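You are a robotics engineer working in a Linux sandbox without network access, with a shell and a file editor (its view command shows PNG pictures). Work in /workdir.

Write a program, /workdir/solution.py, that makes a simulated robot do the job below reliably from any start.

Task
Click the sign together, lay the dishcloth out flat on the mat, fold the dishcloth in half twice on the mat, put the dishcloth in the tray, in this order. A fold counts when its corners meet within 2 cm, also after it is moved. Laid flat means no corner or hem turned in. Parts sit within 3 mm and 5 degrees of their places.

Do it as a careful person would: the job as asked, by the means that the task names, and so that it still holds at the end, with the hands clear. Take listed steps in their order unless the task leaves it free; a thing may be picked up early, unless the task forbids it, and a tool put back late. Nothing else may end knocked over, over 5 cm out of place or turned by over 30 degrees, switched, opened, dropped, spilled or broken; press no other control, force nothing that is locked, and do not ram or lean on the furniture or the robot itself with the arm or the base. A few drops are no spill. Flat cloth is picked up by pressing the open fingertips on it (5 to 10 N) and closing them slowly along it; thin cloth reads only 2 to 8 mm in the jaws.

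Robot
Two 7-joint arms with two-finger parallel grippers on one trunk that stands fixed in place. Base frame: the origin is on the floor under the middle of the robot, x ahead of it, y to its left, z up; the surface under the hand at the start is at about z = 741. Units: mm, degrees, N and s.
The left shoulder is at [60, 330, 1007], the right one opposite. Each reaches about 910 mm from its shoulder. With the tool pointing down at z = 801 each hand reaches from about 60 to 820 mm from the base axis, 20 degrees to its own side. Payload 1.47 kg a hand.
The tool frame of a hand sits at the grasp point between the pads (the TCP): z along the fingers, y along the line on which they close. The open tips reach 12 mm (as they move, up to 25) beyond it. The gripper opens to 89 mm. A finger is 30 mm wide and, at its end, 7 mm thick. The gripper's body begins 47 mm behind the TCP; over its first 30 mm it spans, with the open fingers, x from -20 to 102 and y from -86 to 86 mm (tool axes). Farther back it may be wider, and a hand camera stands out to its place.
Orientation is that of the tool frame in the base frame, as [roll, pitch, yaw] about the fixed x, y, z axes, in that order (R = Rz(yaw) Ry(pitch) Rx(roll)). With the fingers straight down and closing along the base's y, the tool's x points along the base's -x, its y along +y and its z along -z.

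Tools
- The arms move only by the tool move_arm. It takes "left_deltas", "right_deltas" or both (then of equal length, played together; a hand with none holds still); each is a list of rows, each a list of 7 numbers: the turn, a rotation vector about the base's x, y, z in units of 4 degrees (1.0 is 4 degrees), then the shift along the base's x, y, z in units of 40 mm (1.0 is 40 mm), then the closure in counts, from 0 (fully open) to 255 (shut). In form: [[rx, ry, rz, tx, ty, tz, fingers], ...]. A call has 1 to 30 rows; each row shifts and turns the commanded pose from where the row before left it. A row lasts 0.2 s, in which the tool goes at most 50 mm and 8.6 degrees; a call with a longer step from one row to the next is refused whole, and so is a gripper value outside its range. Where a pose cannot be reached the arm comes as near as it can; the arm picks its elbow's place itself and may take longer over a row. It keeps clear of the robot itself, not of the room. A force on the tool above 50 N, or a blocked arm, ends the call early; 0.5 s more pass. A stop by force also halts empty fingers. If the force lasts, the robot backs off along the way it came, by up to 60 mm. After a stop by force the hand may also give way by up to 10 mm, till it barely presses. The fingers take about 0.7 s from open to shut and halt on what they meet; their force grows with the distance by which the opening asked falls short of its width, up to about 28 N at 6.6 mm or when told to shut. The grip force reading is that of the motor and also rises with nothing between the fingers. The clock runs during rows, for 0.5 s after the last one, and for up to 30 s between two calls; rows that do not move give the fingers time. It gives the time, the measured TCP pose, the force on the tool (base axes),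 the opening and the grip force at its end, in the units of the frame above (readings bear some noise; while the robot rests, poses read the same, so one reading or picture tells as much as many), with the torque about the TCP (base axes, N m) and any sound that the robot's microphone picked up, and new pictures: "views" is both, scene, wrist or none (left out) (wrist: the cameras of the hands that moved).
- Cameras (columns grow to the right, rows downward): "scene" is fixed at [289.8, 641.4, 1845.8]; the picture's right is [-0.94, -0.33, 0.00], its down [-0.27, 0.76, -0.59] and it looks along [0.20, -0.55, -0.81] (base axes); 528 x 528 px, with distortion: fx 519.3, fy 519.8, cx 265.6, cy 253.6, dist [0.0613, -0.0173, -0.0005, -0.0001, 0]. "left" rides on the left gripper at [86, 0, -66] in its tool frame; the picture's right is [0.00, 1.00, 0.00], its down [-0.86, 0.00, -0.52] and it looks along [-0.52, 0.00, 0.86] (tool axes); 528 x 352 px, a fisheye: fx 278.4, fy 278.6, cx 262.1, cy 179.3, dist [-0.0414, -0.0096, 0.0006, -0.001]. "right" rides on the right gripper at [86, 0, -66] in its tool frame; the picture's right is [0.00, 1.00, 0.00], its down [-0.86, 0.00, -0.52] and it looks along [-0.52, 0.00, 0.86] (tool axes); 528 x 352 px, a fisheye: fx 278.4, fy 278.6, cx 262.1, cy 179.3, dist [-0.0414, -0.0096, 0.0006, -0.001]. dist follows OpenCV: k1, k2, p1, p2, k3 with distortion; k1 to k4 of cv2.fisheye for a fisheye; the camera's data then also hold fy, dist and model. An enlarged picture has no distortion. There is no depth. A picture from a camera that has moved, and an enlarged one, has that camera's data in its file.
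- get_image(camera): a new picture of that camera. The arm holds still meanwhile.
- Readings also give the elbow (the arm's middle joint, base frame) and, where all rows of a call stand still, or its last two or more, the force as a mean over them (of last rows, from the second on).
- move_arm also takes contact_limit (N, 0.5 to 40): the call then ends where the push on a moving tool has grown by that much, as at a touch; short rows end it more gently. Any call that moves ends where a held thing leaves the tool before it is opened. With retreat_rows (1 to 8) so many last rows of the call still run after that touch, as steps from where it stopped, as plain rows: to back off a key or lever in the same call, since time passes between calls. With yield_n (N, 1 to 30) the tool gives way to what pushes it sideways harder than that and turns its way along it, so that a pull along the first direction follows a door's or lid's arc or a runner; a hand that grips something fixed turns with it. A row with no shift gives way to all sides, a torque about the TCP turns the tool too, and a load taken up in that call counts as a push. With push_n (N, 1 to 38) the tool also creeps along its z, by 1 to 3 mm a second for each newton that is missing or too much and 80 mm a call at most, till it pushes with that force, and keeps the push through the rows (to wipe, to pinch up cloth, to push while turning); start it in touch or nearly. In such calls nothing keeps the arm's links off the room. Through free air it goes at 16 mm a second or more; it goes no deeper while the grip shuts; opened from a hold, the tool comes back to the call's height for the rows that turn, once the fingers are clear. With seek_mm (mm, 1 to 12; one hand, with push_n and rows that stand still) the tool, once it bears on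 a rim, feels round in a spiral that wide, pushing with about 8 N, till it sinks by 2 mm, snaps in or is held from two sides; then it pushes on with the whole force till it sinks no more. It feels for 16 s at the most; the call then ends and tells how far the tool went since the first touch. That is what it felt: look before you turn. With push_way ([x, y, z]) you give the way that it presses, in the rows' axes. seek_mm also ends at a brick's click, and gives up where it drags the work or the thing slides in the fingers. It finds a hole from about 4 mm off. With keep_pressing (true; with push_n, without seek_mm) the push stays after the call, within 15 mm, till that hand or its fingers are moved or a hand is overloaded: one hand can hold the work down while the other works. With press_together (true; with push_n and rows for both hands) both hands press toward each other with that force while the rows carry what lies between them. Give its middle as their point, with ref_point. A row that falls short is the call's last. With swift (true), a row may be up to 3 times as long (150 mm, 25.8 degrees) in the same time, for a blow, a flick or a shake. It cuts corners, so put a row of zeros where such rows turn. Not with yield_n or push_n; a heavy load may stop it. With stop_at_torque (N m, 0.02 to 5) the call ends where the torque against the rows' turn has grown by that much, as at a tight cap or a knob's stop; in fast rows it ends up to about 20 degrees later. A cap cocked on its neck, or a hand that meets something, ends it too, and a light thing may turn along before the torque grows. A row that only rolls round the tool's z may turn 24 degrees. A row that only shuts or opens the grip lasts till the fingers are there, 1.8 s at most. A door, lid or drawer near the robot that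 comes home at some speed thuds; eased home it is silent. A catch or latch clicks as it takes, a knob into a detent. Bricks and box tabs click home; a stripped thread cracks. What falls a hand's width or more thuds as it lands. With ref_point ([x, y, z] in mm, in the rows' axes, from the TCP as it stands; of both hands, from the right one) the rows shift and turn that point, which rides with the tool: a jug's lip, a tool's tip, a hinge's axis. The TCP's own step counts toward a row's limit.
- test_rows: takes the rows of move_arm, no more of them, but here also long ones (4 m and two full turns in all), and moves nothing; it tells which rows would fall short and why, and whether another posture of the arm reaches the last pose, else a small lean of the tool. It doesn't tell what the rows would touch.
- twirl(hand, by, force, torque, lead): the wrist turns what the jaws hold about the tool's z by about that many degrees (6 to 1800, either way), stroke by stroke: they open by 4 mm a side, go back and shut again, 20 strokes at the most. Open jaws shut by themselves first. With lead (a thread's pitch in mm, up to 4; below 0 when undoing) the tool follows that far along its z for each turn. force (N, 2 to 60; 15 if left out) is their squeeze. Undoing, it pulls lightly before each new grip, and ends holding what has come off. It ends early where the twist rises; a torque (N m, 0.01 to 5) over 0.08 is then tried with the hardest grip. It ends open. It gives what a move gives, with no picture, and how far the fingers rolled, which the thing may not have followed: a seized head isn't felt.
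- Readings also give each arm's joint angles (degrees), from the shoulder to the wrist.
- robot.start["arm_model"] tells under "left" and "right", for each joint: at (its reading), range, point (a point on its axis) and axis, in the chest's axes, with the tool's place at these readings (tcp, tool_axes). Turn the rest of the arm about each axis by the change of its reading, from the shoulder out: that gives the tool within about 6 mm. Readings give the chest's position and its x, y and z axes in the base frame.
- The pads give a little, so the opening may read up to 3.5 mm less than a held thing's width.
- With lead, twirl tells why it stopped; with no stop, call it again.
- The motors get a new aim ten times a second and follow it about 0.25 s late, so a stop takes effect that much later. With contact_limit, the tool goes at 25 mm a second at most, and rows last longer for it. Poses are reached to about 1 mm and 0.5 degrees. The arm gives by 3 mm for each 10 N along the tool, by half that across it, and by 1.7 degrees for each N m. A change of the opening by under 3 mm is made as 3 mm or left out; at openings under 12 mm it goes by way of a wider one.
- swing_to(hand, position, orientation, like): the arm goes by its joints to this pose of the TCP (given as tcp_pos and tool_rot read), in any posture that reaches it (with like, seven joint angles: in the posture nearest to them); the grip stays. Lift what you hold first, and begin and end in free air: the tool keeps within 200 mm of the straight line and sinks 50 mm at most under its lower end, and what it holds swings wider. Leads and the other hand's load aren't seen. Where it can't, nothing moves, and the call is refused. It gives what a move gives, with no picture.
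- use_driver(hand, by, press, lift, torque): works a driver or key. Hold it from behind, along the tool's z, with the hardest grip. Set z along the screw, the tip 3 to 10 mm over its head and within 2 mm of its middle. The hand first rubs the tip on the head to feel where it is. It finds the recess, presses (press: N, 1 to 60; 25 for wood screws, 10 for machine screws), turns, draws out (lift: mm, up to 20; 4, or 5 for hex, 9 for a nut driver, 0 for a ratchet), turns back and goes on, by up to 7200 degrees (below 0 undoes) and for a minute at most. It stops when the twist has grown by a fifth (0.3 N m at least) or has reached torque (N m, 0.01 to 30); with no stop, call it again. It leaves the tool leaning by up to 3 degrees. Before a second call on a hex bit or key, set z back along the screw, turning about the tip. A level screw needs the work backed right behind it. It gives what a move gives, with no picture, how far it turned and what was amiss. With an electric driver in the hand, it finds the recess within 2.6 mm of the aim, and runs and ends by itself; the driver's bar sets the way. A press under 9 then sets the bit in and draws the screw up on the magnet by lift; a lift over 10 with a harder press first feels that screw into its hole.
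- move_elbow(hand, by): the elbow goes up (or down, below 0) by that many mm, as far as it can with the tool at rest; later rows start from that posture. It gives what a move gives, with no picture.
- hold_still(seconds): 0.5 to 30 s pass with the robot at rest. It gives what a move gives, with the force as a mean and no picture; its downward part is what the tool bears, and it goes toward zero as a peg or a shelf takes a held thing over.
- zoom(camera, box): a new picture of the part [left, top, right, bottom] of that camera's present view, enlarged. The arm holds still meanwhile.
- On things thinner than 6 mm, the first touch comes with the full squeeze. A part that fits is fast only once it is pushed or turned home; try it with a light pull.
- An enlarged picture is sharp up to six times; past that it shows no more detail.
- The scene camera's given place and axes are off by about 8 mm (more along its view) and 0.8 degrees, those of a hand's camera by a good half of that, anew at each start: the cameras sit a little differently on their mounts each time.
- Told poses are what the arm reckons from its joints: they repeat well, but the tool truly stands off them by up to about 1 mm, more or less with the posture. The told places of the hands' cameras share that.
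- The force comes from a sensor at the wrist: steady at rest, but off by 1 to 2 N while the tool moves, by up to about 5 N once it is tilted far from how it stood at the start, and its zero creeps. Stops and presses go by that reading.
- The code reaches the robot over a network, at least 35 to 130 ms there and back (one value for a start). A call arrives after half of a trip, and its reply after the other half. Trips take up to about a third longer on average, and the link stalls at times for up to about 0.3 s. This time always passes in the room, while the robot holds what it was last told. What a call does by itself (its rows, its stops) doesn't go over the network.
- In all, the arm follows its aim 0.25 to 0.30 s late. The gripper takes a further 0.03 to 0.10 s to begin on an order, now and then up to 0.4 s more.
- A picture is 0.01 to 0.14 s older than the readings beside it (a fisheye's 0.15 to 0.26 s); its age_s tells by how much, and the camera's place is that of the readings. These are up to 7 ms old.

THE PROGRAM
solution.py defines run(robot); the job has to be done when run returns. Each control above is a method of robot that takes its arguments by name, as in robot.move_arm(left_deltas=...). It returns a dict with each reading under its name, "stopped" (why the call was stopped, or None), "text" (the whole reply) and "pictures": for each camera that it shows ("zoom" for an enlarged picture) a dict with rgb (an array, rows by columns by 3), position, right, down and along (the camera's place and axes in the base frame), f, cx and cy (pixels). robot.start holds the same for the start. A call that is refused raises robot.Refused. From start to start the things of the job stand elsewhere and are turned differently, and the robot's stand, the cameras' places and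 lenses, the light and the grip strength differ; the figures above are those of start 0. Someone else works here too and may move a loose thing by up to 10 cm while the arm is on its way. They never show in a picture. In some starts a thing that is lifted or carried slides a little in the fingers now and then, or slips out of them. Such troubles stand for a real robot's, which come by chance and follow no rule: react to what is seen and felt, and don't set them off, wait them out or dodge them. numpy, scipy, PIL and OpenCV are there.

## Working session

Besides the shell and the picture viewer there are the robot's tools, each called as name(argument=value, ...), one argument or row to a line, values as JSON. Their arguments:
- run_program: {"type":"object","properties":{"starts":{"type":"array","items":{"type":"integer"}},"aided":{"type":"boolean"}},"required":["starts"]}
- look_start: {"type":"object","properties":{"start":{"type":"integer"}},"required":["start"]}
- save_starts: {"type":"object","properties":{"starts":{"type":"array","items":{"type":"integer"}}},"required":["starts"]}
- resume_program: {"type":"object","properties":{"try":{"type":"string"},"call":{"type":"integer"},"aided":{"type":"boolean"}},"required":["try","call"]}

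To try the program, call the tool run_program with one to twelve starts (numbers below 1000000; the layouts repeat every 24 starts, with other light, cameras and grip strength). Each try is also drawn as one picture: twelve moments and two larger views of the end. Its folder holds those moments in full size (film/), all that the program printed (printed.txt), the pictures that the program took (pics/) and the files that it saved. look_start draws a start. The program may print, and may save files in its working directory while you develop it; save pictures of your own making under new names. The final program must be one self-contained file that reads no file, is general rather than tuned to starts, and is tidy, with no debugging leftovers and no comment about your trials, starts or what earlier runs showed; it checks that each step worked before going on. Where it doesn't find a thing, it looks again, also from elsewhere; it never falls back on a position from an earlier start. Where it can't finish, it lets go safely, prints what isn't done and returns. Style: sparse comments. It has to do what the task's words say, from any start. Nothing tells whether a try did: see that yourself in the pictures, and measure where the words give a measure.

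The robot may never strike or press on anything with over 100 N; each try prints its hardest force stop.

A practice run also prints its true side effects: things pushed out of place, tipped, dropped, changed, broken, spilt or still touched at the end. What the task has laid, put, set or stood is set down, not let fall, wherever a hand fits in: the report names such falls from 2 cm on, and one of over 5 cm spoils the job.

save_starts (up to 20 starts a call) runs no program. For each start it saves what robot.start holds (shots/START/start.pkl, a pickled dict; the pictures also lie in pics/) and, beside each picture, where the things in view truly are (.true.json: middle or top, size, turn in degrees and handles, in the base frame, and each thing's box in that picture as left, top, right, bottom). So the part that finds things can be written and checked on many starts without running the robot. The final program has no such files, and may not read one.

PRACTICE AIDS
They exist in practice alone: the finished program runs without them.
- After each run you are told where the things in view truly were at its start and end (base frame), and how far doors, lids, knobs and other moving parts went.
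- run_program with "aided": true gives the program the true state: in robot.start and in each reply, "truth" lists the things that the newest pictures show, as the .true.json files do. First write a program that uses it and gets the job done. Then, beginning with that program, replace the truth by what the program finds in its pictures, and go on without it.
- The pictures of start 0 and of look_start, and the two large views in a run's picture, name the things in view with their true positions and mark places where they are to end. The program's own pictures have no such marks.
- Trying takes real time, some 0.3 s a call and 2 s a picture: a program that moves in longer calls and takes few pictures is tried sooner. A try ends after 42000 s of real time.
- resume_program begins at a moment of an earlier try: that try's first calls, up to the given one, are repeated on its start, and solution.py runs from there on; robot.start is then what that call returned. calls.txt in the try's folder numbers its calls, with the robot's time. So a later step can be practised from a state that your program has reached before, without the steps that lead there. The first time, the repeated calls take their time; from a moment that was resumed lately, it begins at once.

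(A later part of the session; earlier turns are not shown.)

```bash
cd /workdir; cat src/i_fold.py src/j_main.py src/dbg.py
```

```text
# ---------------------------------------------------------------- folding

DOWN = [0, 0, -1]
END_BITE, SPINE_BITE = 44, 30


def ease(n):
    return (1 - cos(180 * ramp(n))) / 2


@contextlib.contextmanager
def hollow_tray(rig):
    """Lets the tray count by its sloping walls alone."""
    tray = rig.fixtures["tray"][0]
    rig.fixtures["tray"] = [Box(tray.centre + tray.R[:, axis] * sign * (tray.half[axis] - inset), tray.R @ turn((Y, -X)[axis], sign * lean),
                                np.where(np.arange(3) == axis, 6, (*(2 * tray.half[:2]), 64 / cos(lean))))
                            for axis, inset, lean in ((0, 33, 45), (1, 22, 32)) for sign in (1, -1)]
    try:
        yield tray
    finally:
        rig.fixtures["tray"] = [tray]


def strip_place(rig):
    """Where the first fold is to lie: in easy reach, and so far from the tray that a hand gets at its end."""
    places = rig.mat[0] + X * np.clip(485 - rig.mat[0][0], -30, 30) + np.outer(range(0, 91, 5), Y)
    shapes = rig.right.shape(places - Y * 188 + Z * tip(52), np.tile(tool(0), (len(places), 1, 1)), 52)
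    with hollow_tray(rig):
        return places[np.minimum(rig.clearance(shapes, floor=False), 12).argmax()]


def fold_track(p, R, middle, goal, way, hang=151):
    """Lifts the cloth till it hangs and lays it down, dragging the hem at first so that it trails."""
    lay = polyline([(-hang - 30, hang), (-hang - 15, hang - 20), (60 - hang, hang - 50), (-3, 11), (-2, 10)], 16)
    top = goal - way * (hang + 30)
    centres = [middle + Z * hang * t for t in (0, *ramp(12))] + [middle + (top - middle) * t + Z * hang for t in (*ease(14), 1, 1, 1)]
    return [(centre + p - middle, R) for centre in centres + [goal + way * d + Z * z for d, z in (*lay, (0, 7))]]


def bear_on(hands, push):
    """Presses the open fingertips down and rolls each tool till both its fingers bear alike."""
    idle = [(hand.force, hand.torque) for hand in hands]
    tools = [hand.aim_R for hand in hands]
    for rows in (8, 5, 5, 5, 5):
        together(hands, [[(None, R, None)] * rows for R in tools], push_n=push, push_way=DOWN)
        axes, levers = [np.cross(R[:, 1], Z) for R in tools], []
        for hand, (force, torque), axis in zip(hands, idle, axes):
            load = hand.force - force
            levers.append((1000 * (hand.torque - torque) @ axis - tip(hand.opening) * load @ hand.R[:, 1]) / max(load[2], 3))
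        dbg2('level', np.round(levers))  #dbg
        if np.abs(levers).max() < 4:
            break
        tools = [turn(axis, np.clip(lever, -35, 35) * push / 260) @ R for axis, lever, R in zip(axes, levers, tools)]


def pinch(hands, opening):
    together(hands, [[(None, None, None)] * 3] * len(hands))
    bear_on(hands, 8)
    closing = [(None, None, opening * (1 - t)) for t in ramp(10)] + [(None, None, 0)] * 2
    together(hands, [closing] * len(hands), push_n=8, push_way=DOWN)
    dbg2('pinch', [float(hand.width) for hand in hands])  #dbg
    if min(hand.width for hand in hands) < 1.2:
        together(hands, [[(hand.aim_p + Z * 6, None, w) for w in (20, 40, 50, 50)] for hand in hands])
        rise(hands)
        raise Failed("the cloth was not pinched")


def fold_lengthwise(rig, cloth, place):
    """Pinches both ends of the middle line, lifts the cloth till it hangs double and lays it down toward the robot."""
    ends = (cloth.corners[1] + cloth.corners[2]) / 2, (cloth.corners[0] + cloth.corners[3]) / 2
    middle, along = (ends[0] + ends[1]) / 2, unit(ends[0] - ends[1])
    way, choices = np.cross(Z, along), []
    for hand, end in zip(rig.hands, ends):
        p = end - along * hand.sign * 22 + Z * tip(50)
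        tracks = [fold_track(p, tool(bearing(along) + spin), middle, place + way * 70, way) for spin in (0, 180)]
        choices.append(stances(hand, tracks, 50, marks=12))
    pair = best_pair(*choices)
    hands = approach(pair, 50)
    pinch(hands, 50)
    together(hands, [[(p, R, None) for p, R in stance.track[1:]] for stance in pair])
    dbg2('held', [float(h.width) for h in hands])  #dbg
    together(hands, [[(hand.aim_p + way * w / 2, None, w) for w in (10, 20, 30, 40, 50, 50)] for hand in hands])
    rise(hands)


def scoop(stance, outward, bite, thickness):
    """Takes all layers at an edge: one finger holds them down while the other, bearing on the mat, sweeps them up."""
    hand, opening, R, axis = stance.hand, bite + 8, stance.track[0][1], np.cross(outward, Z)
    roll, push = np.degrees(thickness / (opening + 7)), 11
    approach([stance], opening)
    hand.play(hand.line(R=turn(axis, -roll) @ R) + [(None, None, None)] * 3)
    force, torque = hand.force, hand.torque
    for _ in range(5):
        together([hand], [[(None, turn(axis, -roll) @ R, None)] * 6], push_n=push)
        load = hand.force - force
        miss = 0.08 * (opening + 7) - (1000 * (hand.torque - torque) @ axis - tip(opening) * load @ outward) / max(load[2], 3)
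        dbg2('miss %.1f roll %.2f' % (miss, roll), hand.p, load)  #dbg
        if abs(miss) < 4:
            break
        roll += np.clip(miss, -20, 20) * push / 220
    start = hand.aim_p
    sweep = [(start - outward * opening / 2 * t, turn(axis, -roll - 2.2 * t) @ R, opening * (1 - t)) for t in ramp(10)]
    together([hand], [sweep + [(None, None, 0)] * 6], push_n=push)
    low = hand.aim_p
    w = float(hand.width)  #dbg
    together([hand], [hand.line(low + Z * 30 - outward * 3, R, step=8) + [(None, None, None)] * 2])
    dbg('scoop', w, float(hand.width))  #dbg
    if hand.width < 0.6 * thickness:
        together([hand], [hand.line(low + Z * 10, step=8) + [(low + Z * 10 + outward * w / 2, None, w) for w in range(14, 85, 14)]])
        rise([hand])
        raise Failed("not all layers of the cloth were taken")


def flip_track(p, R, along, goal, pull):
    """Draws the scooped end back and carries it over; there one finger stays put while the end unrolls, then brushes over it."""
    lifted = p + along * (END_BITE / 2 + 7) + Z * 30
    begin = lifted - along * pull
    end = goal - along * (pull + END_BITE + CFG['d1']) + Z * (16 + tip(0))
    drag = [lifted + (begin - lifted) * t for t in ease(8)]
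    arc = [begin + (end - begin) * s + Z * 120 * sin(180 * t) for s, t in zip(ease(28), ramp(28))]
    release = [end + along * w / 2 for w in (12, 20, 30, 40, 50, 60, 70, 70)]
    brush = [end + along * (35 + d) - Z * z for d, z in polyline([(0, 0), (10, 16 - CFG['zb']), (42, 16 - CFG['zb']), (54, 0)], 9)]
    return [(q, R) for q in (p, *drag, *arc, *release, *brush)]


def fold_across(rig, strip):
    """Scoops up the right end and turns it over onto the other; returns where the cloth then lies."""
    along, ends = strip.R[:, 0], []
    for end, inset in ((-1, 70), (1, 70 + CFG['sh'])):
        across = strip.edge(1, 1, end * 165) - inset
        ends.append(strip.point((strip.edge(0, end, across, 25), across)))
    p = ends[0] + along * (END_BITE / 2 - 4) + Z * (tip(END_BITE + 8) + 2)
    pull = np.clip((ends[1] - rig.mat[0]) @ along - 205, CFG['pull'], 70)
    with hollow_tray(rig):
        tracks = [flip_track(p, tool(bearing(along) + spin), along, ends[1], pull) for spin in (90, -90)]
        stance = easiest([stance for hand in rig.hands for stance in stances(hand, tracks, END_BITE + 8, marks=16)])
    scoop(stance, -along, END_BITE, 2.2)
    rows = [(p, R, w) for (p, R), w in zip(stance.track[1:], [None] * 36 + [12, 20, 30, 40, 50, 60] + [70] * 20)]
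    together([stance.hand], [rows[:22]]); QUIETLY(laid, rig, 'top %.0f' % pull, -X, along); rows = rows[22:]  #dbg
    together([stance.hand], [rows[:14]]); QUIETLY(laid, rig, 'down', -X, along); rows = rows[14:]  #dbg
    together([stance.hand], [rows[:8]]); QUIETLY(laid, rig, 'open', -X, along); rows = rows[8:]  #dbg
    together([stance.hand], [rows])
    rise([stance.hand])
    return ends[1] - along * (100 + pull)


# ---------------------------------------------------------------- putting the cloth away

def see_tray(rig):
    """Places the tray afresh and returns a chart of it."""
    rig.left.park()
    tray = rig.fixtures["tray"][0]
    views = [view for d in (-70, 70) for view in look_down(rig.right, at(tray.centre, TABLE) + tray.R[:, 0] * d)]
    views = views or look_down(rig.right, at(tray.centre, TABLE) + (-60, 90, 0))
    if not views:
        raise Failed("no camera can be brought over the tray")
    find_tray(rig, Chart(views))
    centre = rig.fixtures["tray"][0].centre
    return Chart(views, centre - (210, 130, 0), centre + (210, 130, 0))


def ways_over(tray, p, outward):
    """Tracks that draw the cloth by its spine over the tray's rim and lay it on the floor behind."""
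    across = tray.R[:, 1]
    goal = tray.centre + np.cross(across, Z) * np.clip((p - tray.centre) @ np.cross(across, Z), -CFG['gx'], CFG['gx'])
    ahead, length = unit(at(goal - p, 0)), norm(at(goal - p, 0))
    rim = length - 137 / abs(ahead @ across)
    way = polyline([(0, 30), (max(5, rim - 130), 35), (max(10, rim - 50), CFG['H']), (rim + 110, CFG['H']), (length + CFG['dx'], 24)], 10)
    for spin, lean in itertools.product((90, -90), (36, 28, 20, 12)):
        R, axis, twist = tool(bearing(outward) + spin), np.cross(Z, ahead), wrap(bearing(ahead) - bearing(outward))
        track = []
        for i, (s, z) in enumerate(way):
            t = min(1, (i + 1) / 12)
            now = turn(axis, lean * t) @ turn(Z, twist * t) @ R
            track.append((at(p, MAT) + ahead * s + Z * z - now[:, 2] * tip(0), now))
        parted = track[-1][0] + turn(axis, lean) @ -ahead * 14
        leaving = [(parted + ahead * 35 * t + Z * 60 * t * t, now) for t in ramp(8)]
        yield [(p, R), *track, *leaving], (45 - lean) / 3


def put_away(rig, quarter, bite):
    """Scoops up the spine, which lies toward the tray, and draws the cloth in."""
    hand, outward = rig.right, -quarter.R[:, 0]
    p = quarter.point((quarter.edge(0, -1, 0, 25), 0)) - outward * (bite / 2 - 4) + Z * (tip(bite + 8) + 2)
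    with hollow_tray(rig) as tray:
        tracks, drawbacks = zip(*ways_over(tray, p - outward * (bite / 2 + 7) + Z * 30, outward))
        stance = easiest(stances(hand, [[(p, track[0][1]), *track] for track in tracks], 34, np.array(drawbacks), 24))
    dbg2('way', stance.cost.round(1), stance.track[-1][1][:, 2], 'heading %.0f' % bearing(stance.track[-9][0] - p))  #dbg
    scoop(stance, outward, bite, 3.4)
    rows = [(p, R, None) for p, R in stance.track[2:]]
    laid(rig, 's', -X, Y); n = len(rows) - 8  #dbg
    together([hand], [rows[:n * 2 // 5]]); QUIETLY(laid, rig, 'a', -X, Y)  #dbg
    together([hand], [rows[n * 2 // 5:n * 7 // 10]]); laid(rig, 'b', -X, Y); rig.call('zoom', camera='scene', box=scene_box(rig, hand.p - Z * 40 + Y * 60, 60)); rows = rows[n * 7 // 10:]  #dbg
    together([hand], [rows[:-8]])
    QUIETLY(laid, rig, 'c', -X, Y)  #dbg
    up = hand.aim_R[:, 1] * np.sign(hand.aim_R[2, 1])
    together([hand], [[(hand.aim_p + up * (w - 6) / 2, None, w) for w in (14, 22, 34, 34)] + rows[-8:]])
    rise([hand])
    hand.move(at(tray.centre, 960), tool(bearing(hand.aim_R[:, 0])))


# ---------------------------------------------------------------- the job

def persist(rig, step, *arguments):
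    """Runs a step, which begins by looking, until it has worked."""
    for attempt in range(3):
        try:
            return step(rig, attempt, *arguments)
        except Failed as why:
            print(f"Trying again: {why}.")
            back_off(rig)
    raise Hopeless("it failed three times")


def first_fold(rig, attempt):
    cloth = lay_out(rig, rig.mat[0] + Y * (0 if attempt else 350))
    rig.left_to_do.pop("laying the cloth out", None)
    with contextlib.suppress(Failed):
        see_tray(rig)
    place = strip_place(rig)
    dbg('place', fmt(place - rig.mat[0])); ORDER[:] = [ORDER[i] for i in (1, 2, 3, 0)]  #dbg
    fold_lengthwise(rig, cloth, place)
    return place


def second_fold(rig, attempt, place):
    strip = see_cloth(rig, place, HALF)
    report(rig, strip, 'strip')  #dbg
    if not strip.is_neat(0.88 - 0.03 * attempt):
        raise Failed("the first fold is not neat")
    return fold_across(rig, strip)


def into_tray(rig, attempt, place):
    see_tray(rig)
    quarter = see_cloth(rig, place, QUARTER)
    report(rig, quarter, 'quarter'); rig.right.eye.zoom(quarter.p, 260)  #dbg
    if not quarter.is_neat(0.88 - 0.03 * attempt):
        raise Failed("the second fold is not neat")
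    rig.left_to_do.pop("folding the cloth", None)
    put_away(rig, quarter, SPINE_BITE)


def check_tray(rig, attempt):
    laid = Cloth(see_tray(rig), QUARTER)
    report(rig, laid, 'tray'); rig.right.eye.zoom(laid.p, 300)  #dbg
    if not laid.is_neat(0.8):
        raise Hopeless("the cloth does not lie folded in the tray")


def withdraw(rig):
    """Sets down whatever is still held and takes the hands away."""
    for hand in rig.hands:
        with contextlib.suppress(Failed):
            if hand.held:
                put_aside(hand)
    for hand in rig.hands * 2:
        with contextlib.suppress(Failed):
            back_off(rig)
            hand.park()


def do_sign(rig):
    build_sign(rig)
    rig.left_to_do.pop("clicking the sign together")


def do_cloth(rig):
    place = persist(rig, first_fold)
    place = persist(rig, second_fold, place)
    persist(rig, into_tray, place)
    persist(rig, check_tray)
    rig.left_to_do.pop("putting the cloth in the tray")


def run(robot):
    rig = Rig(robot)
    rig.left_to_do = dict.fromkeys(("clicking the sign together", "laying the cloth out", "folding the cloth", "putting the cloth in the tray"))
    try:
        survey(rig)
        do_sign(rig)
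        keep(rig)  #dbg
        do_cloth(rig)
    except (Failed, Hopeless) as why:
        print(f"Stopped: {why}.")
    withdraw(rig)
    print(f"Not done: {'; '.join(rig.left_to_do)}." if rig.left_to_do else "Done.")

# ======== development only
import pickle, time
np.set_printoptions(precision=2, suppress=True, linewidth=200)
LOG = []; CAP=1300; VERBOSE=False
_call = Rig.call
def _logged(self, control, **a):
    if len(LOG)>CAP: raise Hopeless("call cap")
    r = _call(self, control, **a); LOG.append(r); return r
Rig.call = _logged
def show(h, tag=''):
    r = h.rig.reading; s = h.side
    extra = ' / '.join(l for l in r['text'].split('\n') if l and not l.startswith(('left_', 'right_', 'chest', 'time', 'left joints', 'right joints')))
    print(tag, '#%d' % len(LOG), 't', r['time'], s[0], r[s + '_tcp_pos'], r[s + '_tool_rot'], 'F', r[s + '_ft_force'], 'T', r[s + '_wrist_torque'], 'w', r[s + '_gripper_width'], 'q', np.round(r[s + '_joint angles']).astype(int).tolist(), extra)
def truth(rig, name, say=True):
    for r in LOG[::-1] + [rig.robot.start]:
        t = [t for t in r.get('truth') or [] if t['name'] == name]
        if t:
            if say: print('  T', name, [(k.get('centre', k.get('top')), k.get('yaw'), k.get('tilt'), k.get('foot_top_z')) for k in t])
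            return t
def dzoom(h, P, size):
    p, R = h.p, h.R
    Q = np.array([[0, 1, 0], [-.8567, 0, -.5158], [-.5158, 0, .8567]]) @ (R.T @ (P - p) - [86, 0, -66])
    r = np.hypot(Q[0], Q[1]) + 1e-9; th = np.arctan2(r, Q[2]); d = th * (1 - .0414 * th ** 2)
    u = 278 * d * Q[:2] / r + [264, 176]; hw = min(174, size / 2 / norm(Q) * 278); u = np.clip(u, hw, [528 - hw, 352 - hw])
    return h.rig.call('zoom', camera=h.side, box=[int(u[0] - hw), int(u[1] - hw), int(u[0] + hw), int(u[1] + hw)])['pictures']['zoom']
def dlook(P, yaw, elev, dist):
    R = tool(yaw, 90 - elev + 31)
    return np.array(P) - R @ [-.5158, 0, .8567] * dist - R @ [86, 0, -66], R
def nextcfg():
    import fcntl; lock=open('/workdir/dev/lock','w'); fcntl.flock(lock,fcntl.LOCK_EX)
    L = open('/workdir/dev/cfgs.txt').read().strip().split('\n'); open('/workdir/dev/cfgs.txt', 'w').write('\n'.join(L[1:]) + '\n'); print('CFG', L[0]); return eval('dict(%s)' % L[0])
def true_part(t):
    cls={'sign foot':Foot,'sign post':Post,'card frame':Frame,'offer card':Card,'header clip':Clip}[t['name']]
    R=turn(Z,t['yaw'])
    if cls is Post and t['tilt']>45: R=R@turn(Y,90)
    if cls is Card: R=R@turn(X,-t['tilt'])
    q=cls(np.zeros(3),R); q.place(np.array(t['centre'],float)-R[:,2]*q.height/2,R)
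    if cls in (Foot,Frame) and q.p[2]<745: q.place(at(q.p,TABLE),R)
    return q
def true_scene(rig,T):
    M=np.array(T['mat'][0]['top']); F=at(M+[225,100,0],740)
    rig.parts=[Foot(F,turn(Z,-90))]+[true_part(t) for n in ('sign post','card frame','offer card','header clip') for t in T[n]]
    c=T['offer card'][0]; rig.fixtures['block']=[Box(at(np.array(c['centre'])-heading(c['yaw']+90)*1.5,TABLE+10),turn(Z,c['yaw']),(76,28,20))]
    t=T['show tray'][0]; rig.fixtures['tray']=[Box(at(t['top'],771),turn(Z,t['yaw']),(275,407,63))]
    t=T['leaflet'][0] if 'leaflet' in T else dict(centre=F+[185,30,0],yaw=-90)
    c=np.array(t['centre'],float); R=turn(Z,t['yaw'])
    rig.fixtures['leaflet']=[Box(at(c,873)+R@[0,s*46,0],R@turn(X,s*19),(420,10,282)) for s in (1,-1)]
    return M
_measure=measure; SHOTS=[]; KEEP=False; MUTE=None
def measure(rig,part,views,*a,**k):
    p0,R0=part.centre,part.R; before=part.pose; s=_measure(rig,part,views,*a,**k)
    if KEEP: pickle.dump(dict(name=part.name,before=before,after=part.pose,held=bool(part.holder),a=a,k=k,screens=[(b.centre,b.R,b.half*2) for b in screens(rig,part)],views=[({**v.picture,'rgb':cv2.imencode('.png',v.picture['rgb'])[1]},v.p,v.R,v.width,v.mount) for v in views]),open('m%03d.pkl'%len(SHOTS),'wb'))
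    if MUTE is not None: MUTE.append(s)
    else: (dbg if s<.62 or norm(part.centre-p0)>3.5 else dbg2)('  meas m%d'%len(SHOTS),part.name,'sup %.2f'%s,part.centre.round(1),'d',(part.centre-p0).round(1),turn_between(R0,part.R).round(1))
    for v in views:
        im=(255*(v.rgb/255)**.7).astype(np.uint8); pts=np.vstack([outline(v,placed(m.look()[0],*m.pose),screens(rig,m),2)[0] for m in rig.parts if m.stands_on(part)])
        for u in v.project(pts): cv2.circle(im,tuple((u*8).round().astype(int).tolist()),11,(0,255,0),-1,shift=3)
        cv2.putText(im,'%d %s %.2f'%(len(LOG),part.name,s),(5,30),0,1,(255,0,255),2); cv2.imwrite('m%03d.jpg'%len(SHOTS),im[...,::-1]); SHOTS.append(0)
    return s
def all_truth(rig):
    T={}
    for r in [rig.robot.start]+LOG:
        for t in r.get('truth') or []: T.setdefault(t['name'],{})[tuple(np.round(np.array(t.get('centre',t.get('top')))/30)) if 'post' in t['name'] else 0]=t
    return {k:list(v.values()) for k,v in T.items()}

def dbg2(*a): print('#%d'%len(LOG),*a,file=open('log.txt','a'))
def dbg(*a): dbg2(*a); QUIET or print('#%d'%len(LOG),*a)
QUIET=False
_rec=recognise
def recognise(rig,part,eye):
    global MUTE
    MUTE=[]; ok=_rec(rig,part,eye); (dbg2 if ok else dbg)(' rec m%d'%len(SHOTS),part.name,ok,np.round(MUTE,2),part.centre.round()); MUTE=None
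    return ok
def corners_true(rig,fresh=False):
    if fresh: rig.call('get_image',camera='scene')
    t=truth(rig,'dishcloth',False)
    return np.array(t[0]['own_corners'])[ORDER or [0,1,2,3]] if t else np.zeros((4,3))
def spread(C): return max(norm(a-c) for a in C for c in C)
def fmt(a): return str(np.round(a).astype(int).tolist()).replace(' ','')
ORDER=[]
def report(rig,cloth,tag):
    C=corners_true(rig,True); M=rig.mat[0]; head='%s m%.2f a%.2f yaw %.0f'%(tag,cloth.match,cloth.area/cloth.size.prod(),cloth.yaw)
    if not C.any(): return dbg(head)
    dbg2(tag,fmt(C-M))
    if tag in ('open','cover'):
        C0=np.array(truth(rig,'dishcloth',False)[0]['own_corners']); ORDER[:]=[int(((C0-C0.mean(0))@d).argmax()) for d in ((-1,-1,0),(-1,1,0),(1,1,0),(1,-1,0))]
        err=max(min(norm(c[:2]-k[:2]) for k in cloth.corners) for c in C)
        return dbg(head,'at',fmt((cloth.p-M)[:2]),'warp %.0f err %.0f'%(cloth.warp,err))
    v=cloth.R[:,0]*np.sign(cloth.R[1,0]); u=np.cross(v,Z)*CFG['way']
    if tag=='strip': return dbg(head,'B-T left,right',fmt((C[0]-C[1])@np.array([u,v]).T),fmt((C[3]-C[2])@np.array([u,v]).T))
    dbg(head,fmt((C[[0,2,3]]-C[1])@np.array([u,v,Z]).T),'SPREAD %.0f'%spread(C))
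def hung(rig,tag,u):
    C=corners_true(rig,True); w=[float(h.width) for h in rig.hands if h.opening==0]
    if not C.any(): return dbg(tag,w)
    if spread(C)>200: return dbg(tag,fmt((C[0]-C[1])@np.array([u,-Z]).T),fmt((C[3]-C[2])@np.array([u,-Z]).T),w)
    u=u*np.sign((truth(rig,'dishcloth',False)[0]['centre']-C.mean(0))@u); dbg(tag,fmt((C[[0,2,3]]-C[1])@np.array([u,-Z]).T),'S%.0f'%spread(C),w)
def recall(robot):
    p=[t for t in robot.start['truth'] if t['name']=='dishcloth'][0]['centre']
    for n in range(24):
        for f in __import__('glob').glob('/workdir/shots/%d/pics/*.true.json'%n):
            j=__import__('json').load(open(f)); j=j if isinstance(j,list) else next(v for v in j.values() if isinstance(v,list))
            if any(t['name']=='dishcloth' and norm(np.subtract(t['centre'],p))<2.5 for t in j):
                rig=restore(robot,sorted(__import__('glob').glob('/workdir/states/%d.pkl'%(72+n)))[0]); fake_sign(rig); rig.layout=72+n; return rig
def keep(rig,name='state.pkl'):
    pickle.dump(dict(mat=rig.mat,low=rig.low,high=rig.high,fixtures={k:[(b.centre,b.R,b.half*2) for b in v] for k,v in rig.fixtures.items()},parts=[(q.name,q.pose) for q in rig.parts],mounts=[h.eye.mount for h in rig.hands]),open(name,'wb'))
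def restore(robot,path):
    st=pickle.load(open(path,'rb')); rig=Rig(robot); rig.mat,rig.low,rig.high=st['mat'],st['low'],st['high']
    rig.fixtures={k:[Box(*b) for b in v] for k,v in st['fixtures'].items()}
    rig.parts=[{'foot':Foot,'post':Post,'frame':Frame,'card':Card,'clip':Clip}[n](*pose) for n,pose in st['parts']]
    for h,m in zip(rig.hands,st['mounts']): h.eye.mount,h.eye.calibrated=m,True
    return rig
def fake_sign(rig):
    f=rig.all(Foot)[0]; rig.fixtures['sign']=[Box(f.p+Z*85,f.R,(96,22,170))]
CFG=dict(sh=5,zb=7,d1=20,pull=0,way=-1,H=100,dx=62,gx=25)
def peek(rig,tag,zoom=None):
    C=corners_true(rig,True); dbg(tag,fmt(C-rig.mat[0]),'spread %.0f'%spread(C) if spread(C)<100 else '')
    return C
def shot(rig,tag):
    if not CFG['pics']: return
    peek(rig,tag); pic=LOG[-1]['pictures']['scene']; v=View(pic,Z,np.eye(3),0); u=v.project(at(rig.mat[0],800)); u=np.clip(u,110,418)
    rig.call('zoom',camera='scene',box=[int(k) for k in (*(u-110),*(u+110))])
def trace(rig,tag,way,second):
    if second or not CFG['trace']: return
    C=corners_true(rig,True); a,b=rig.left.p,rig.right.p; u=unit(at(a-b,0)); d=(C-(a+b)/2)@u
    dbg2(tag,'hem %.1f'%d.mean(),fmt(d)); CFG.setdefault('hems',[]).append(round(d.mean(),1))
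def scene_box(rig,P,hw):
    pic=[r for r in LOG if 'scene' in (r.get('pictures') or {})][-1]['pictures']['scene']; u=np.clip(View(pic,Z,np.eye(3),0).project(P),hw,528-hw)
    return [int(k) for k in (*(u-hw),*(u+hw))]
def laid(rig,tag,u,v):
    C=corners_true(rig,True)
    if not C.any(): return dbg(tag)
    dbg(tag,fmt((C[[0,2,3]]-C[1])@np.array([u,v,Z]).T),'y%.0f'%(C[1]-rig.mat[0])[1])
def QUIETLY(f,*a):
    global QUIET
    q,QUIET=QUIET,True; f(*a); QUIET=q
```

```bash
cd /workdir; cat tmp/ed.py; head -50 tmp/t_fA.py; echo -----; head -40 tmp/t_sw.py; echo -----; cat tmp/t_stuck.py; echo ----; cat tmp/t_stuck2.py; df -h . | tail -1
```

```text
def sub(f,a,b,n=1):
    f='/workdir/src/'+f; s=open(f).read(); assert s.count(a)>=1,(f,a); open(f,'w').write(s.replace(a,b,n))
exec(open('/workdir/tmp/lib.py').read())
class C(Cloth):
    def __init__(s,p,size,yaw): s.p=p; s.yaw=yaw; s.size=np.array(size,float); s.corners=np.array([s.point(k*s.size/2) for k in CORNERS])
    def edge(s,axis,sign,place,reach=0): return sign*s.size[axis]/2
class Stop(Exception): pass
def approach(pair,*a): print('|',[(float(s.cost.round(1)),int(bearing(s.track[0][1][:,0]))) for s in pair],end=''); raise Stop
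def scoop(s,*a): print(' |',s.hand.side[0],s.cost.round(1),int(bearing(s.track[0][1][:,0])),end=''); raise Stop
dbg2=lambda *a:0
def layout(n):
    T={}
    for f in glob.glob('/workdir/shots/%d/pics/*.true.json'%n):
        j=json.load(open(f)); j=j if isinstance(j,list) else next(v for v in j.values() if isinstance(v,list))
        for t in j: T[t['name']]=t
    rig=restore(Fake(n),'/workdir/states/%d.pkl'%(72+n%12)); M=np.array(T['mat']['top']); d=M-rig.mat[0]
    if n>11:
        rig.mat=M,0.; rig.low,rig.high=rig.low+d[:2],rig.high+d[:2]; rig.fixtures.pop('carton',None)
        for k in ('leaflet','block'):
            for b in rig.fixtures.get(k,[]): b.centre+=d
        for q in rig.parts: q.place(q.p+d,q.R)
        t=T['show tray']; rig.fixtures['tray']=[Box(at(t['top'],772),turn(Z,t['yaw']+90),(412,280,64))]
    rig.parts=rig.all(Foot); fake_sign(rig); return rig
if __name__=='__main__':
  import sys,time; CFG.update(eval('dict(%s)'%(sys.argv[1] if len(sys.argv)>1 else '')))
  for n in eval(sys.argv[2]) if len(sys.argv)>2 else range(24):
    rig=layout(n); M=rig.mat[0]; print(n,fmt(M[:2]),end=' '); t=time.time()
    P=strip_place(rig); print('tray',fmt((rig.fixtures['tray'][0].centre-M)[:2]),'%.0f'%bearing(rig.fixtures['tray'][0].R[:,0]),'place',fmt((P-M)[:2]),end='')
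    for f in (lambda:fold_lengthwise(rig,C(M,OPEN,90),P),lambda:fold_across(rig,C(P-Y*4,HALF,90)),lambda:put_away(rig,C(at((P[0],M[1]+102),MAT),QUARTER,90),30)):
        try: f()
        except Failed as e: print(' | FAIL',end='')
        except Stop: pass
    print()
-----
exec(open('/workdir/tmp/t_fA.py').read().split("if __name__")[0])
import sys
def slide(pair):
    b=pair[1].bodies[:1]; base=np.array([[60,330,z] for z in (907,1007)]); g=(norm(b[0,:,None,:3]-base)-b[0,:,None,3]-76).min()
    print(' |',[(int(s.cost),fmt((s.track[0][0]-CL.p)@CL.R[:,:2])) for s in pair],'base %.0f'%g,end='')
dbg=lambda *a:0
for n in eval(sys.argv[1]):
    rig=layout(n); M=rig.mat[0]
    for f in glob.glob('/workdir/shots/%d/pics/*.true.json'%n):
        j=json.load(open(f)); j=j if isinstance(j,list) else next(v for v in j.values() if isinstance(v,list))
        for t in j:
            if t['name']=='dishcloth': K=np.array(t['own_corners'])
    far=K[K[:,0].argsort()[2:]]; far=far[far[:,1].argsort()]; yaw=bearing(far[1]-far[0])-90; mid=at(far.mean(0),740)
    print(n,fmt(M[:2]),'yaw %.0f'%yaw,end='')
    for pull in (0,min(85,mid[0]-rig.low[0]-250)):
        CL=C(mid-heading(yaw)*200-X*pull,OPEN,yaw); print(' pull %.0f'%pull,end='')
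        try: swing_round(rig,CL,M,90)
        except Failed: print(' | FAIL',end='')
    print()
-----
exec(open('/workdir/tmp/lib.py').read())
dbg2=lambda *a:0
def scene(n,run):
    rig=Rig(Fake(n%24)); d='/workdir/runs/%s_start%d/pics/'%(run,n)
    views=[picview(f,np.zeros(6)) for s in ('left','right') for f in sorted(glob.glob(d+'*_%s.png'%s))[1:4]]
    chart=Chart(views); find_furniture(rig,chart)
    try: find_tray(rig,chart)
    except Failed as e: print(e); rig.fixtures['tray']=[]
    return rig
def lying(p,yaw): R=turn(Z,yaw)@turn(Y,90); return Post(at(p,749)-R[:,2]*35.5,R)
if __name__=='__main__':
  for n,post,others in ((92,lying((790,-133),11),[Frame(at((681,-186),740),turn(Z,-6))]),(93,lying((733,-127),-174),[Frame(at((787,-276),740),turn(Z,92))])):
    rig=scene(n,'128'); foot=Foot(at((665,50),740),turn(Z,-90)); rig.parts=[foot,post]+others
    print(n,[(b.centre.round(),bearing(b.R[:,1]).round()) for b in rig.fixtures['leaflet']], 'gap',rig.clearance(np.c_[post.pieces()[0],np.zeros(48)],[post],False))
    grips=post.grips(); hand=rig.right; out=[]
    for g in grips:
        p,R=compose(post.pose,g.take); balls=hand.shape(p+np.outer((0,.4,1),Z*HOVER),np.tile(R,(3,1,1)),opening_for(g.width)); above=balls[0,:,2]-balls[0,:,3]-TABLE
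        out.append((rig.clearance(balls,[post],False).min().round(1),above.min().round(1),hand.chain.postures(p,R)[1][0].round(1),g.width,fmt(R[:,2]*100),fmt(R[:,0]*100)))
    for o in sorted(out,reverse=True)[:8]: print('  ',*o)
    c=effort(hand,grips,[post.pose])[:,0]; print(np.sort(c)[:8])
----
exec(open('/workdir/tmp/t_stuck.py').read().split("if __name__")[0])
n,others=93,[Frame(at((787,-276),740),turn(Z,92)),Card(at((685,183),748),turn(Z,-116))]
rig=scene(n,'128'); foot=Foot(at((665.5,51),740),turn(Z,-90)); p1=Post(Z,np.eye(3))
p1.place(*compose(foot.pose,(np.array([-32,0,14.]),np.eye(3))),host=foot)
for yaw in (-174,6):
  for dx in (0,-4,-4):
    for b in rig.fixtures['leaflet']: b.centre[0]+=dx
    post=lying((733,-127),yaw); rig.parts=[foot,post,p1]+others
    try: r=plan(rig,post,compose(foot.pose,(np.array([32,0,14.]),np.eye(3))),free_spot(rig)); print(yaw,r[0].side,r[3],r[2][0])
    except Failed as e: print(yaw,e)
  for b in rig.fixtures['leaflet']: b.centre[0]+=8
/dev/vda        252G  3.8G   78G   5% /
```

```bash
cd /workdir; cat tmp/lib.py; (time python tmp/t_fA.py) 2>&1 | tail -30
```

```text
import glob,pickle
exec(''.join(open(f).read() for f in sorted(glob.glob('/workdir/src/[a-z]_*.py')))+open('/workdir/src/dbg.py').read())
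class Fake:
    def __init__(s,n): s.start=pickle.load(open(f'/workdir/shots/{n}/start.pkl','rb'))
def survey(n):
    d=glob.glob(f'/workdir/runs/04[45]_start{n+24}/out.pkl')[0]; o=pickle.load(open(d,'rb'))
    T={}
    for t in o.pop('truth'): T.setdefault(t['name'],[]).append(t)
    return {k:View(*v) for k,v in o.items()},T
def save(name,ims,cols,W=1600):
    ims=[np.clip(i,0,255).astype(np.uint8) for i in ims]; ims=[cv2.cvtColor(i,cv2.COLOR_GRAY2RGB) if i.ndim==2 else i for i in ims]
    h=max(i.shape[0] for i in ims); w=max(i.shape[1] for i in ims); out=np.zeros((h*((len(ims)+cols-1)//cols),w*cols,3),np.uint8)
    for k,i in enumerate(ims): out[h*(k//cols):,w*(k%cols):][:i.shape[0],:i.shape[1]]=i
    if out.shape[1]>W: out=cv2.resize(out,(W,out.shape[0]*W//out.shape[1]),interpolation=cv2.INTER_AREA)
    cv2.imwrite('/workdir/tmp/'+name,out[...,::-1])
def closeups(n):
    o=pickle.load(open(f'/workdir/runs/046_start{n}/out.pkl','rb')); return {k:View(*v) for k,v in o.items()}
def overlay(v,pieces,hidden=None,g=.6,sp=1.5):
    im=(255*(v.rgb/255)**g).astype(np.uint8).copy()
    pts,nr=outline(v,pieces,hidden or [],sp)
    for u in v.project(pts): cv2.circle(im,tuple((u*8).round().astype(int).tolist()),9,(255,255,0),-1,shift=3)
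    return im
def dark(v): return -np.log(cv2.GaussianBlur(v.rgb[...,2],(0,0),.8)+12)
import json
def picview(f,mount,width=89):
    j=json.load(open(f[:-3]+'json')); pic={k:(np.array(v) if not isinstance(v,str) else v) for k,v in j.items()}; pic['rgb']=cv2.imread(f)[...,::-1]
    A=np.array([j[k] for k in ('right','down','along')]); R=A.T@np.array([[0,1,0],[-cos(31.1),0,-sin(31.1)],[-sin(31.1),0,cos(31.1)]])
    return View(pic,pic['position']-R@[86,0,-66],R,width,np.array(mount))
def unpack(t):
    pic=dict(t[0]); pic['rgb']=cv2.imdecode(pic['rgb'],1); return View(pic,*t[1:])
KINDS={'foot':Foot,'post':Post,'frame':Frame,'card':Card,'clip':Clip}
def dataset(pat='runs/06[01]_start*/data.pkl'):
    for f in sorted(glob.glob(pat)):
        o=pickle.load(open(f,'rb')); rig=Rig(Fake(0)); st=o['state']; rig.mat,rig.low,rig.high=st['mat'],st['low'],st['high']
        rig.fixtures={k:[Box(*b) for b in v] for k,v in st['fixtures'].items()}
        rig.parts=[KINDS[n](*pose) for n,pose in st['parts'] if n!='post']+[true_part(t) for t in o['truth'].get('sign post',[])]
        yield int(f.split('start')[1].split('/')[0]),rig,o
0 [490,-98] tray [56,-444] 10 place [-5,0]| [(0.1, -90), (0.2, 89)] | r 0.1 0 | r 14.7 0
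1 [490,2] tray [44,-392] -2 place [-5,20]| [(0.2, -90), (0.2, 89)] | l 3.6 0 | r 14.7 0
2 [492,-100] tray [122,-348] -2 place [-7,70]| [(0.2, -90), (5.9, 89)] | r 3.1 0 | r 16.3 0
3 [440,-146] tray [104,-394] -12 place [30,40]| [(0.1, -90), (0.6, 89)] | r 2.3 0 | r 13.6 0
4 [438,-148] tray [44,-432] -3 place [30,0]| [(0.1, -90), (0.3, 89)] | r 0.1 0 | r 14.7 0
5 [440,-48] tray [84,-438] 10 place [30,0]| [(0.2, -90), (0.2, 89)] | r 0.1 0 | r 14.7 0
6 [440,54] tray [36,-446] 0 place [30,0]| [(0.2, -90), (0.2, 89)] | l 0.1 0 | r 14.7 0
7 [390,-48] tray [108,-384] -5 place [30,35]| [(0.2, -90), (0.3, 89)] | r 3.4 0 | r 14.3 0
8 [440,2] tray [82,-420] 2 place [30,0]| [(0.2, -90), (0.2, 89)] | l 0.1 0 | r 14.7 0
9 [440,-148] tray [120,-412] 0 place [30,0]| [(0.1, -90), (0.3, 89)] | r 3.1 0 | r 14.5 0
10 [490,-48] tray [100,-422] 0 place [-5,0]| [(0.2, -90), (0.2, 89)] | r 0.1 0 | r 14.4 0
11 [440,52] tray [124,-416] -4 place [30,5]| [(0.2, -90), (0.2, 89)] | l 2.2 0 | r 14.3 0
12 [440,-50] tray [69,-405] -4 place [30,10]| [(0.2, -90), (0.2, 89)] | r 3.3 0 | r 14.6 0
13 [390,-50] tray [111,-387] 6 place [30,20]| [(0.2, -90), (0.4, 89)] | r 2.4 0 | r 14.7 0
14 [540,-50] tray [89,-443] 6 place [-30,0]| [(0.2, -90), (0.2, 89)] | r 0.1 0 | r 14.3 0
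15 [440,0] tray [56,-449] -13 place [30,0]| [(0.2, -90), (0.2, 89)] | l 0.1 0 | r 14.2 0
16 [490,-100] tray [119,-424] -9 place [-5,10]| [(0.1, -90), (0.2, 89)] | r 3.3 0 | r 13.1 0
17 [440,0] tray [55,-425] -9 place [30,0]| [(0.2, -90), (0.2, 89)] | l 1.1 0 | r 14.5 0
18 [490,50] tray [71,-436] 2 place [-5,0]| [(0.2, -90), (0.2, 89)] | l 0.1 0 | r 14.7 0
19 [490,50] tray [61,-371] -9 place [-5,55]| [(0.2, -90), (2.8, 89)] | l 2.9 0 | r 16.7 0
20 [440,-50] tray [82,-432] -3 place [30,0]| [(0.2, -90), (0.2, 89)] | r 0.1 0 | r 14.6 0
21 [440,-50] tray [114,-439] -1 place [30,0]| [(0.2, -90), (0.2, 89)] | r 0.1 0 | r 14.5 0
22 [440,0] tray [100,-423] -8 place [30,0]| [(0.2, -90), (0.2, 89)] | l 3.5 0 | r 14.1 0
23 [490,-50] tray [47,-436] -13 place [-5,0]| [(0.2, -90), (0.2, 89)] | r 1.0 0 | r 13.8 0

real	0m14.056s
user	0m12.399s
sys	0m0.444s
```

```bash
cd /workdir; python tmp/t_sw.py "range(24)" 2>&1 | tail -30; sed -i 's/post=lying((733,-127),yaw)/post=lying((733,-127),yaw)/; s/for yaw in (-174,6)/for yaw in (-90,90)/' tmp/t_stuck2.py; python tmp/t_stuck2.py
```

```text
0 [490,-98] yaw -21 pull 0 | [(6, '[165,-10]'), (6, '[-75,-105]')] base 194 pull 85 | [(11, '[166,-54]'), (12, '[5,-105]')] base 204
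1 [490,2] yaw -1 pull 0 | [(0, '[160,-105]'), (3, '[-115,-105]')] base 176 pull 85 | [(6, '[165,-10]'), (7, '[-55,-105]')] base 158
2 [492,-100] yaw -4 pull 0 | [(0, '[160,-105]'), (4, '[-95,-105]')] base 213 pull 85 | [(6, '[165,-10]'), (10, '[-15,-105]')] base 212
3 [440,-146] yaw 4 pull 0 | [(0, '[160,-105]'), (3, '[-115,-105]')] base 203 pull 85 | [(3, '[160,-60]'), (9, '[-35,-105]')] base 194
4 [438,-148] yaw -17 pull 0 | [(3, '[160,-60]'), (6, '[-75,-105]')] base 143 pull 85 | [(8, '[166,-99]'), (12, '[5,-105]')] base 148
5 [440,-48] yaw 13 pull 0 | [(0, '[160,-105]'), (3, '[-135,-105]')] base 147 pull 85 | [(6, '[165,-10]'), (8, '[-35,-105]')] base 148
6 [440,54] yaw -9 pull 0 | [(0, '[160,-105]'), (7, '[-95,-105]')] base 118 pull 85 | [(3, '[160,-60]'), (18, '[-15,-114]')] base 126
7 [390,-48] yaw -19 pull 0 | [(3, '[160,-60]'), (11, '[-75,-105]')] base 77 pull 85 | [(9, '[166,-99]'), (16, '[5,-105]')] base 77
8 [440,2] yaw -21 pull 0 | [(6, '[165,-10]'), (8, '[-75,-105]')] base 126 pull 85 | [(8, '[166,-99]'), (12, '[5,-105]')] base 127
9 [440,-148] yaw 2 pull 0 | [(1, '[160,-105]'), (2, '[-135,-105]')] base 196 pull 85 | [(0, '[160,-105]'), (5, '[-95,-105]')] base 152
10 [490,-48] yaw 7 pull 0 | [(0, '[160,-105]'), (2, '[-135,-105]')] base 185 pull 85 | [(6, '[165,-10]'), (7, '[-55,-105]')] base 176
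11 [440,52] yaw -14 pull 0 | [(0, '[160,-105]'), (18, '[-55,-114]')] base 112 pull 85 | [(3, '[160,-60]'), (24, '[5,-114]')] base 89
12 [440,-50] yaw -7 pull 0 | [(3, '[160,-60]'), (6, '[-75,-105]')] base 144 pull 84 | [(8, '[166,-99]'), (12, '[5,-105]')] base 145
13 [390,-50] yaw -14 pull 0 | [(3, '[160,-60]'), (10, '[-75,-105]')] base 86 pull 85 | [(0, '[160,-105]'), (24, '[-15,-114]')] base 87
14 [540,-50] yaw -23 pull 0 | [(0, '[160,-105]'), (16, '[-61,-111]')] base 170 pull 85 | [(0, '[160,-105]'), (22, '[-1,-111]')] base 156
15 [440,0] yaw 24 pull 0 | [(0, '[160,-105]'), (0, '[-155,-105]')] base 192 pull 85 | [(0, '[160,-105]'), (2, '[-155,-105]')] base 121
16 [490,-100] yaw -4 pull 0 | [(0, '[160,-105]'), (3, '[-115,-105]')] base 207 pull 85 | [(6, '[165,-10]'), (8, '[-35,-105]')] base 206
17 [440,0] yaw -3 pull 0 | [(3, '[160,-60]'), (7, '[-75,-105]')] base 128 pull 80 | [(8, '[166,-99]'), (12, '[5,-105]')] base 129
18 [490,50] yaw 6 pull 0 | [(0, '[160,-105]'), (12, '[-115,-114]')] base 162 pull 85 | [(0, '[160,-105]'), (21, '[-41,-111]')] base 104
19 [490,50] yaw 11 pull 0 | [(3, '[160,-60]'), (4, '[-155,-105]')] base 132 pull 85 | [(0, '[160,-105]'), (15, '[-75,-114]')] base 152
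20 [440,-50] yaw 3 pull 0 | [(0, '[160,-105]'), (4, '[-115,-105]')] base 133 pull 85 | [(6, '[165,-10]'), (10, '[-35,-105]')] base 126
21 [440,-50] yaw 20 pull 0 | [(0, '[160,-105]'), (2, '[-155,-105]')] base 130 pull 85 | [(0, '[160,-105]'), (9, '[-75,-105]')] base 111
22 [440,0] yaw -9 pull 0 | [(0, '[160,-105]'), (7, '[-95,-105]')] base 115 pull 85 | [(0, '[160,-105]'), (18, '[-15,-114]')] base 128
23 [490,-50] yaw 7 pull 0 | [(1, '[160,-105]'), (3, '[-115,-105]')] base 228 pull 85 | [(6, '[165,-10]'), (8, '[-35,-105]')] base 218
-90 right False [ 444. -123.  750.]
-90 left False [ 444. -123.  750.]
-90 left False [ 444. -123.  750.]
90 right False [413.69 -70.5  750.  ]
90 right False [413.69 -70.5  750.  ]
90 right False [413.69 -70.5  750.  ]
```

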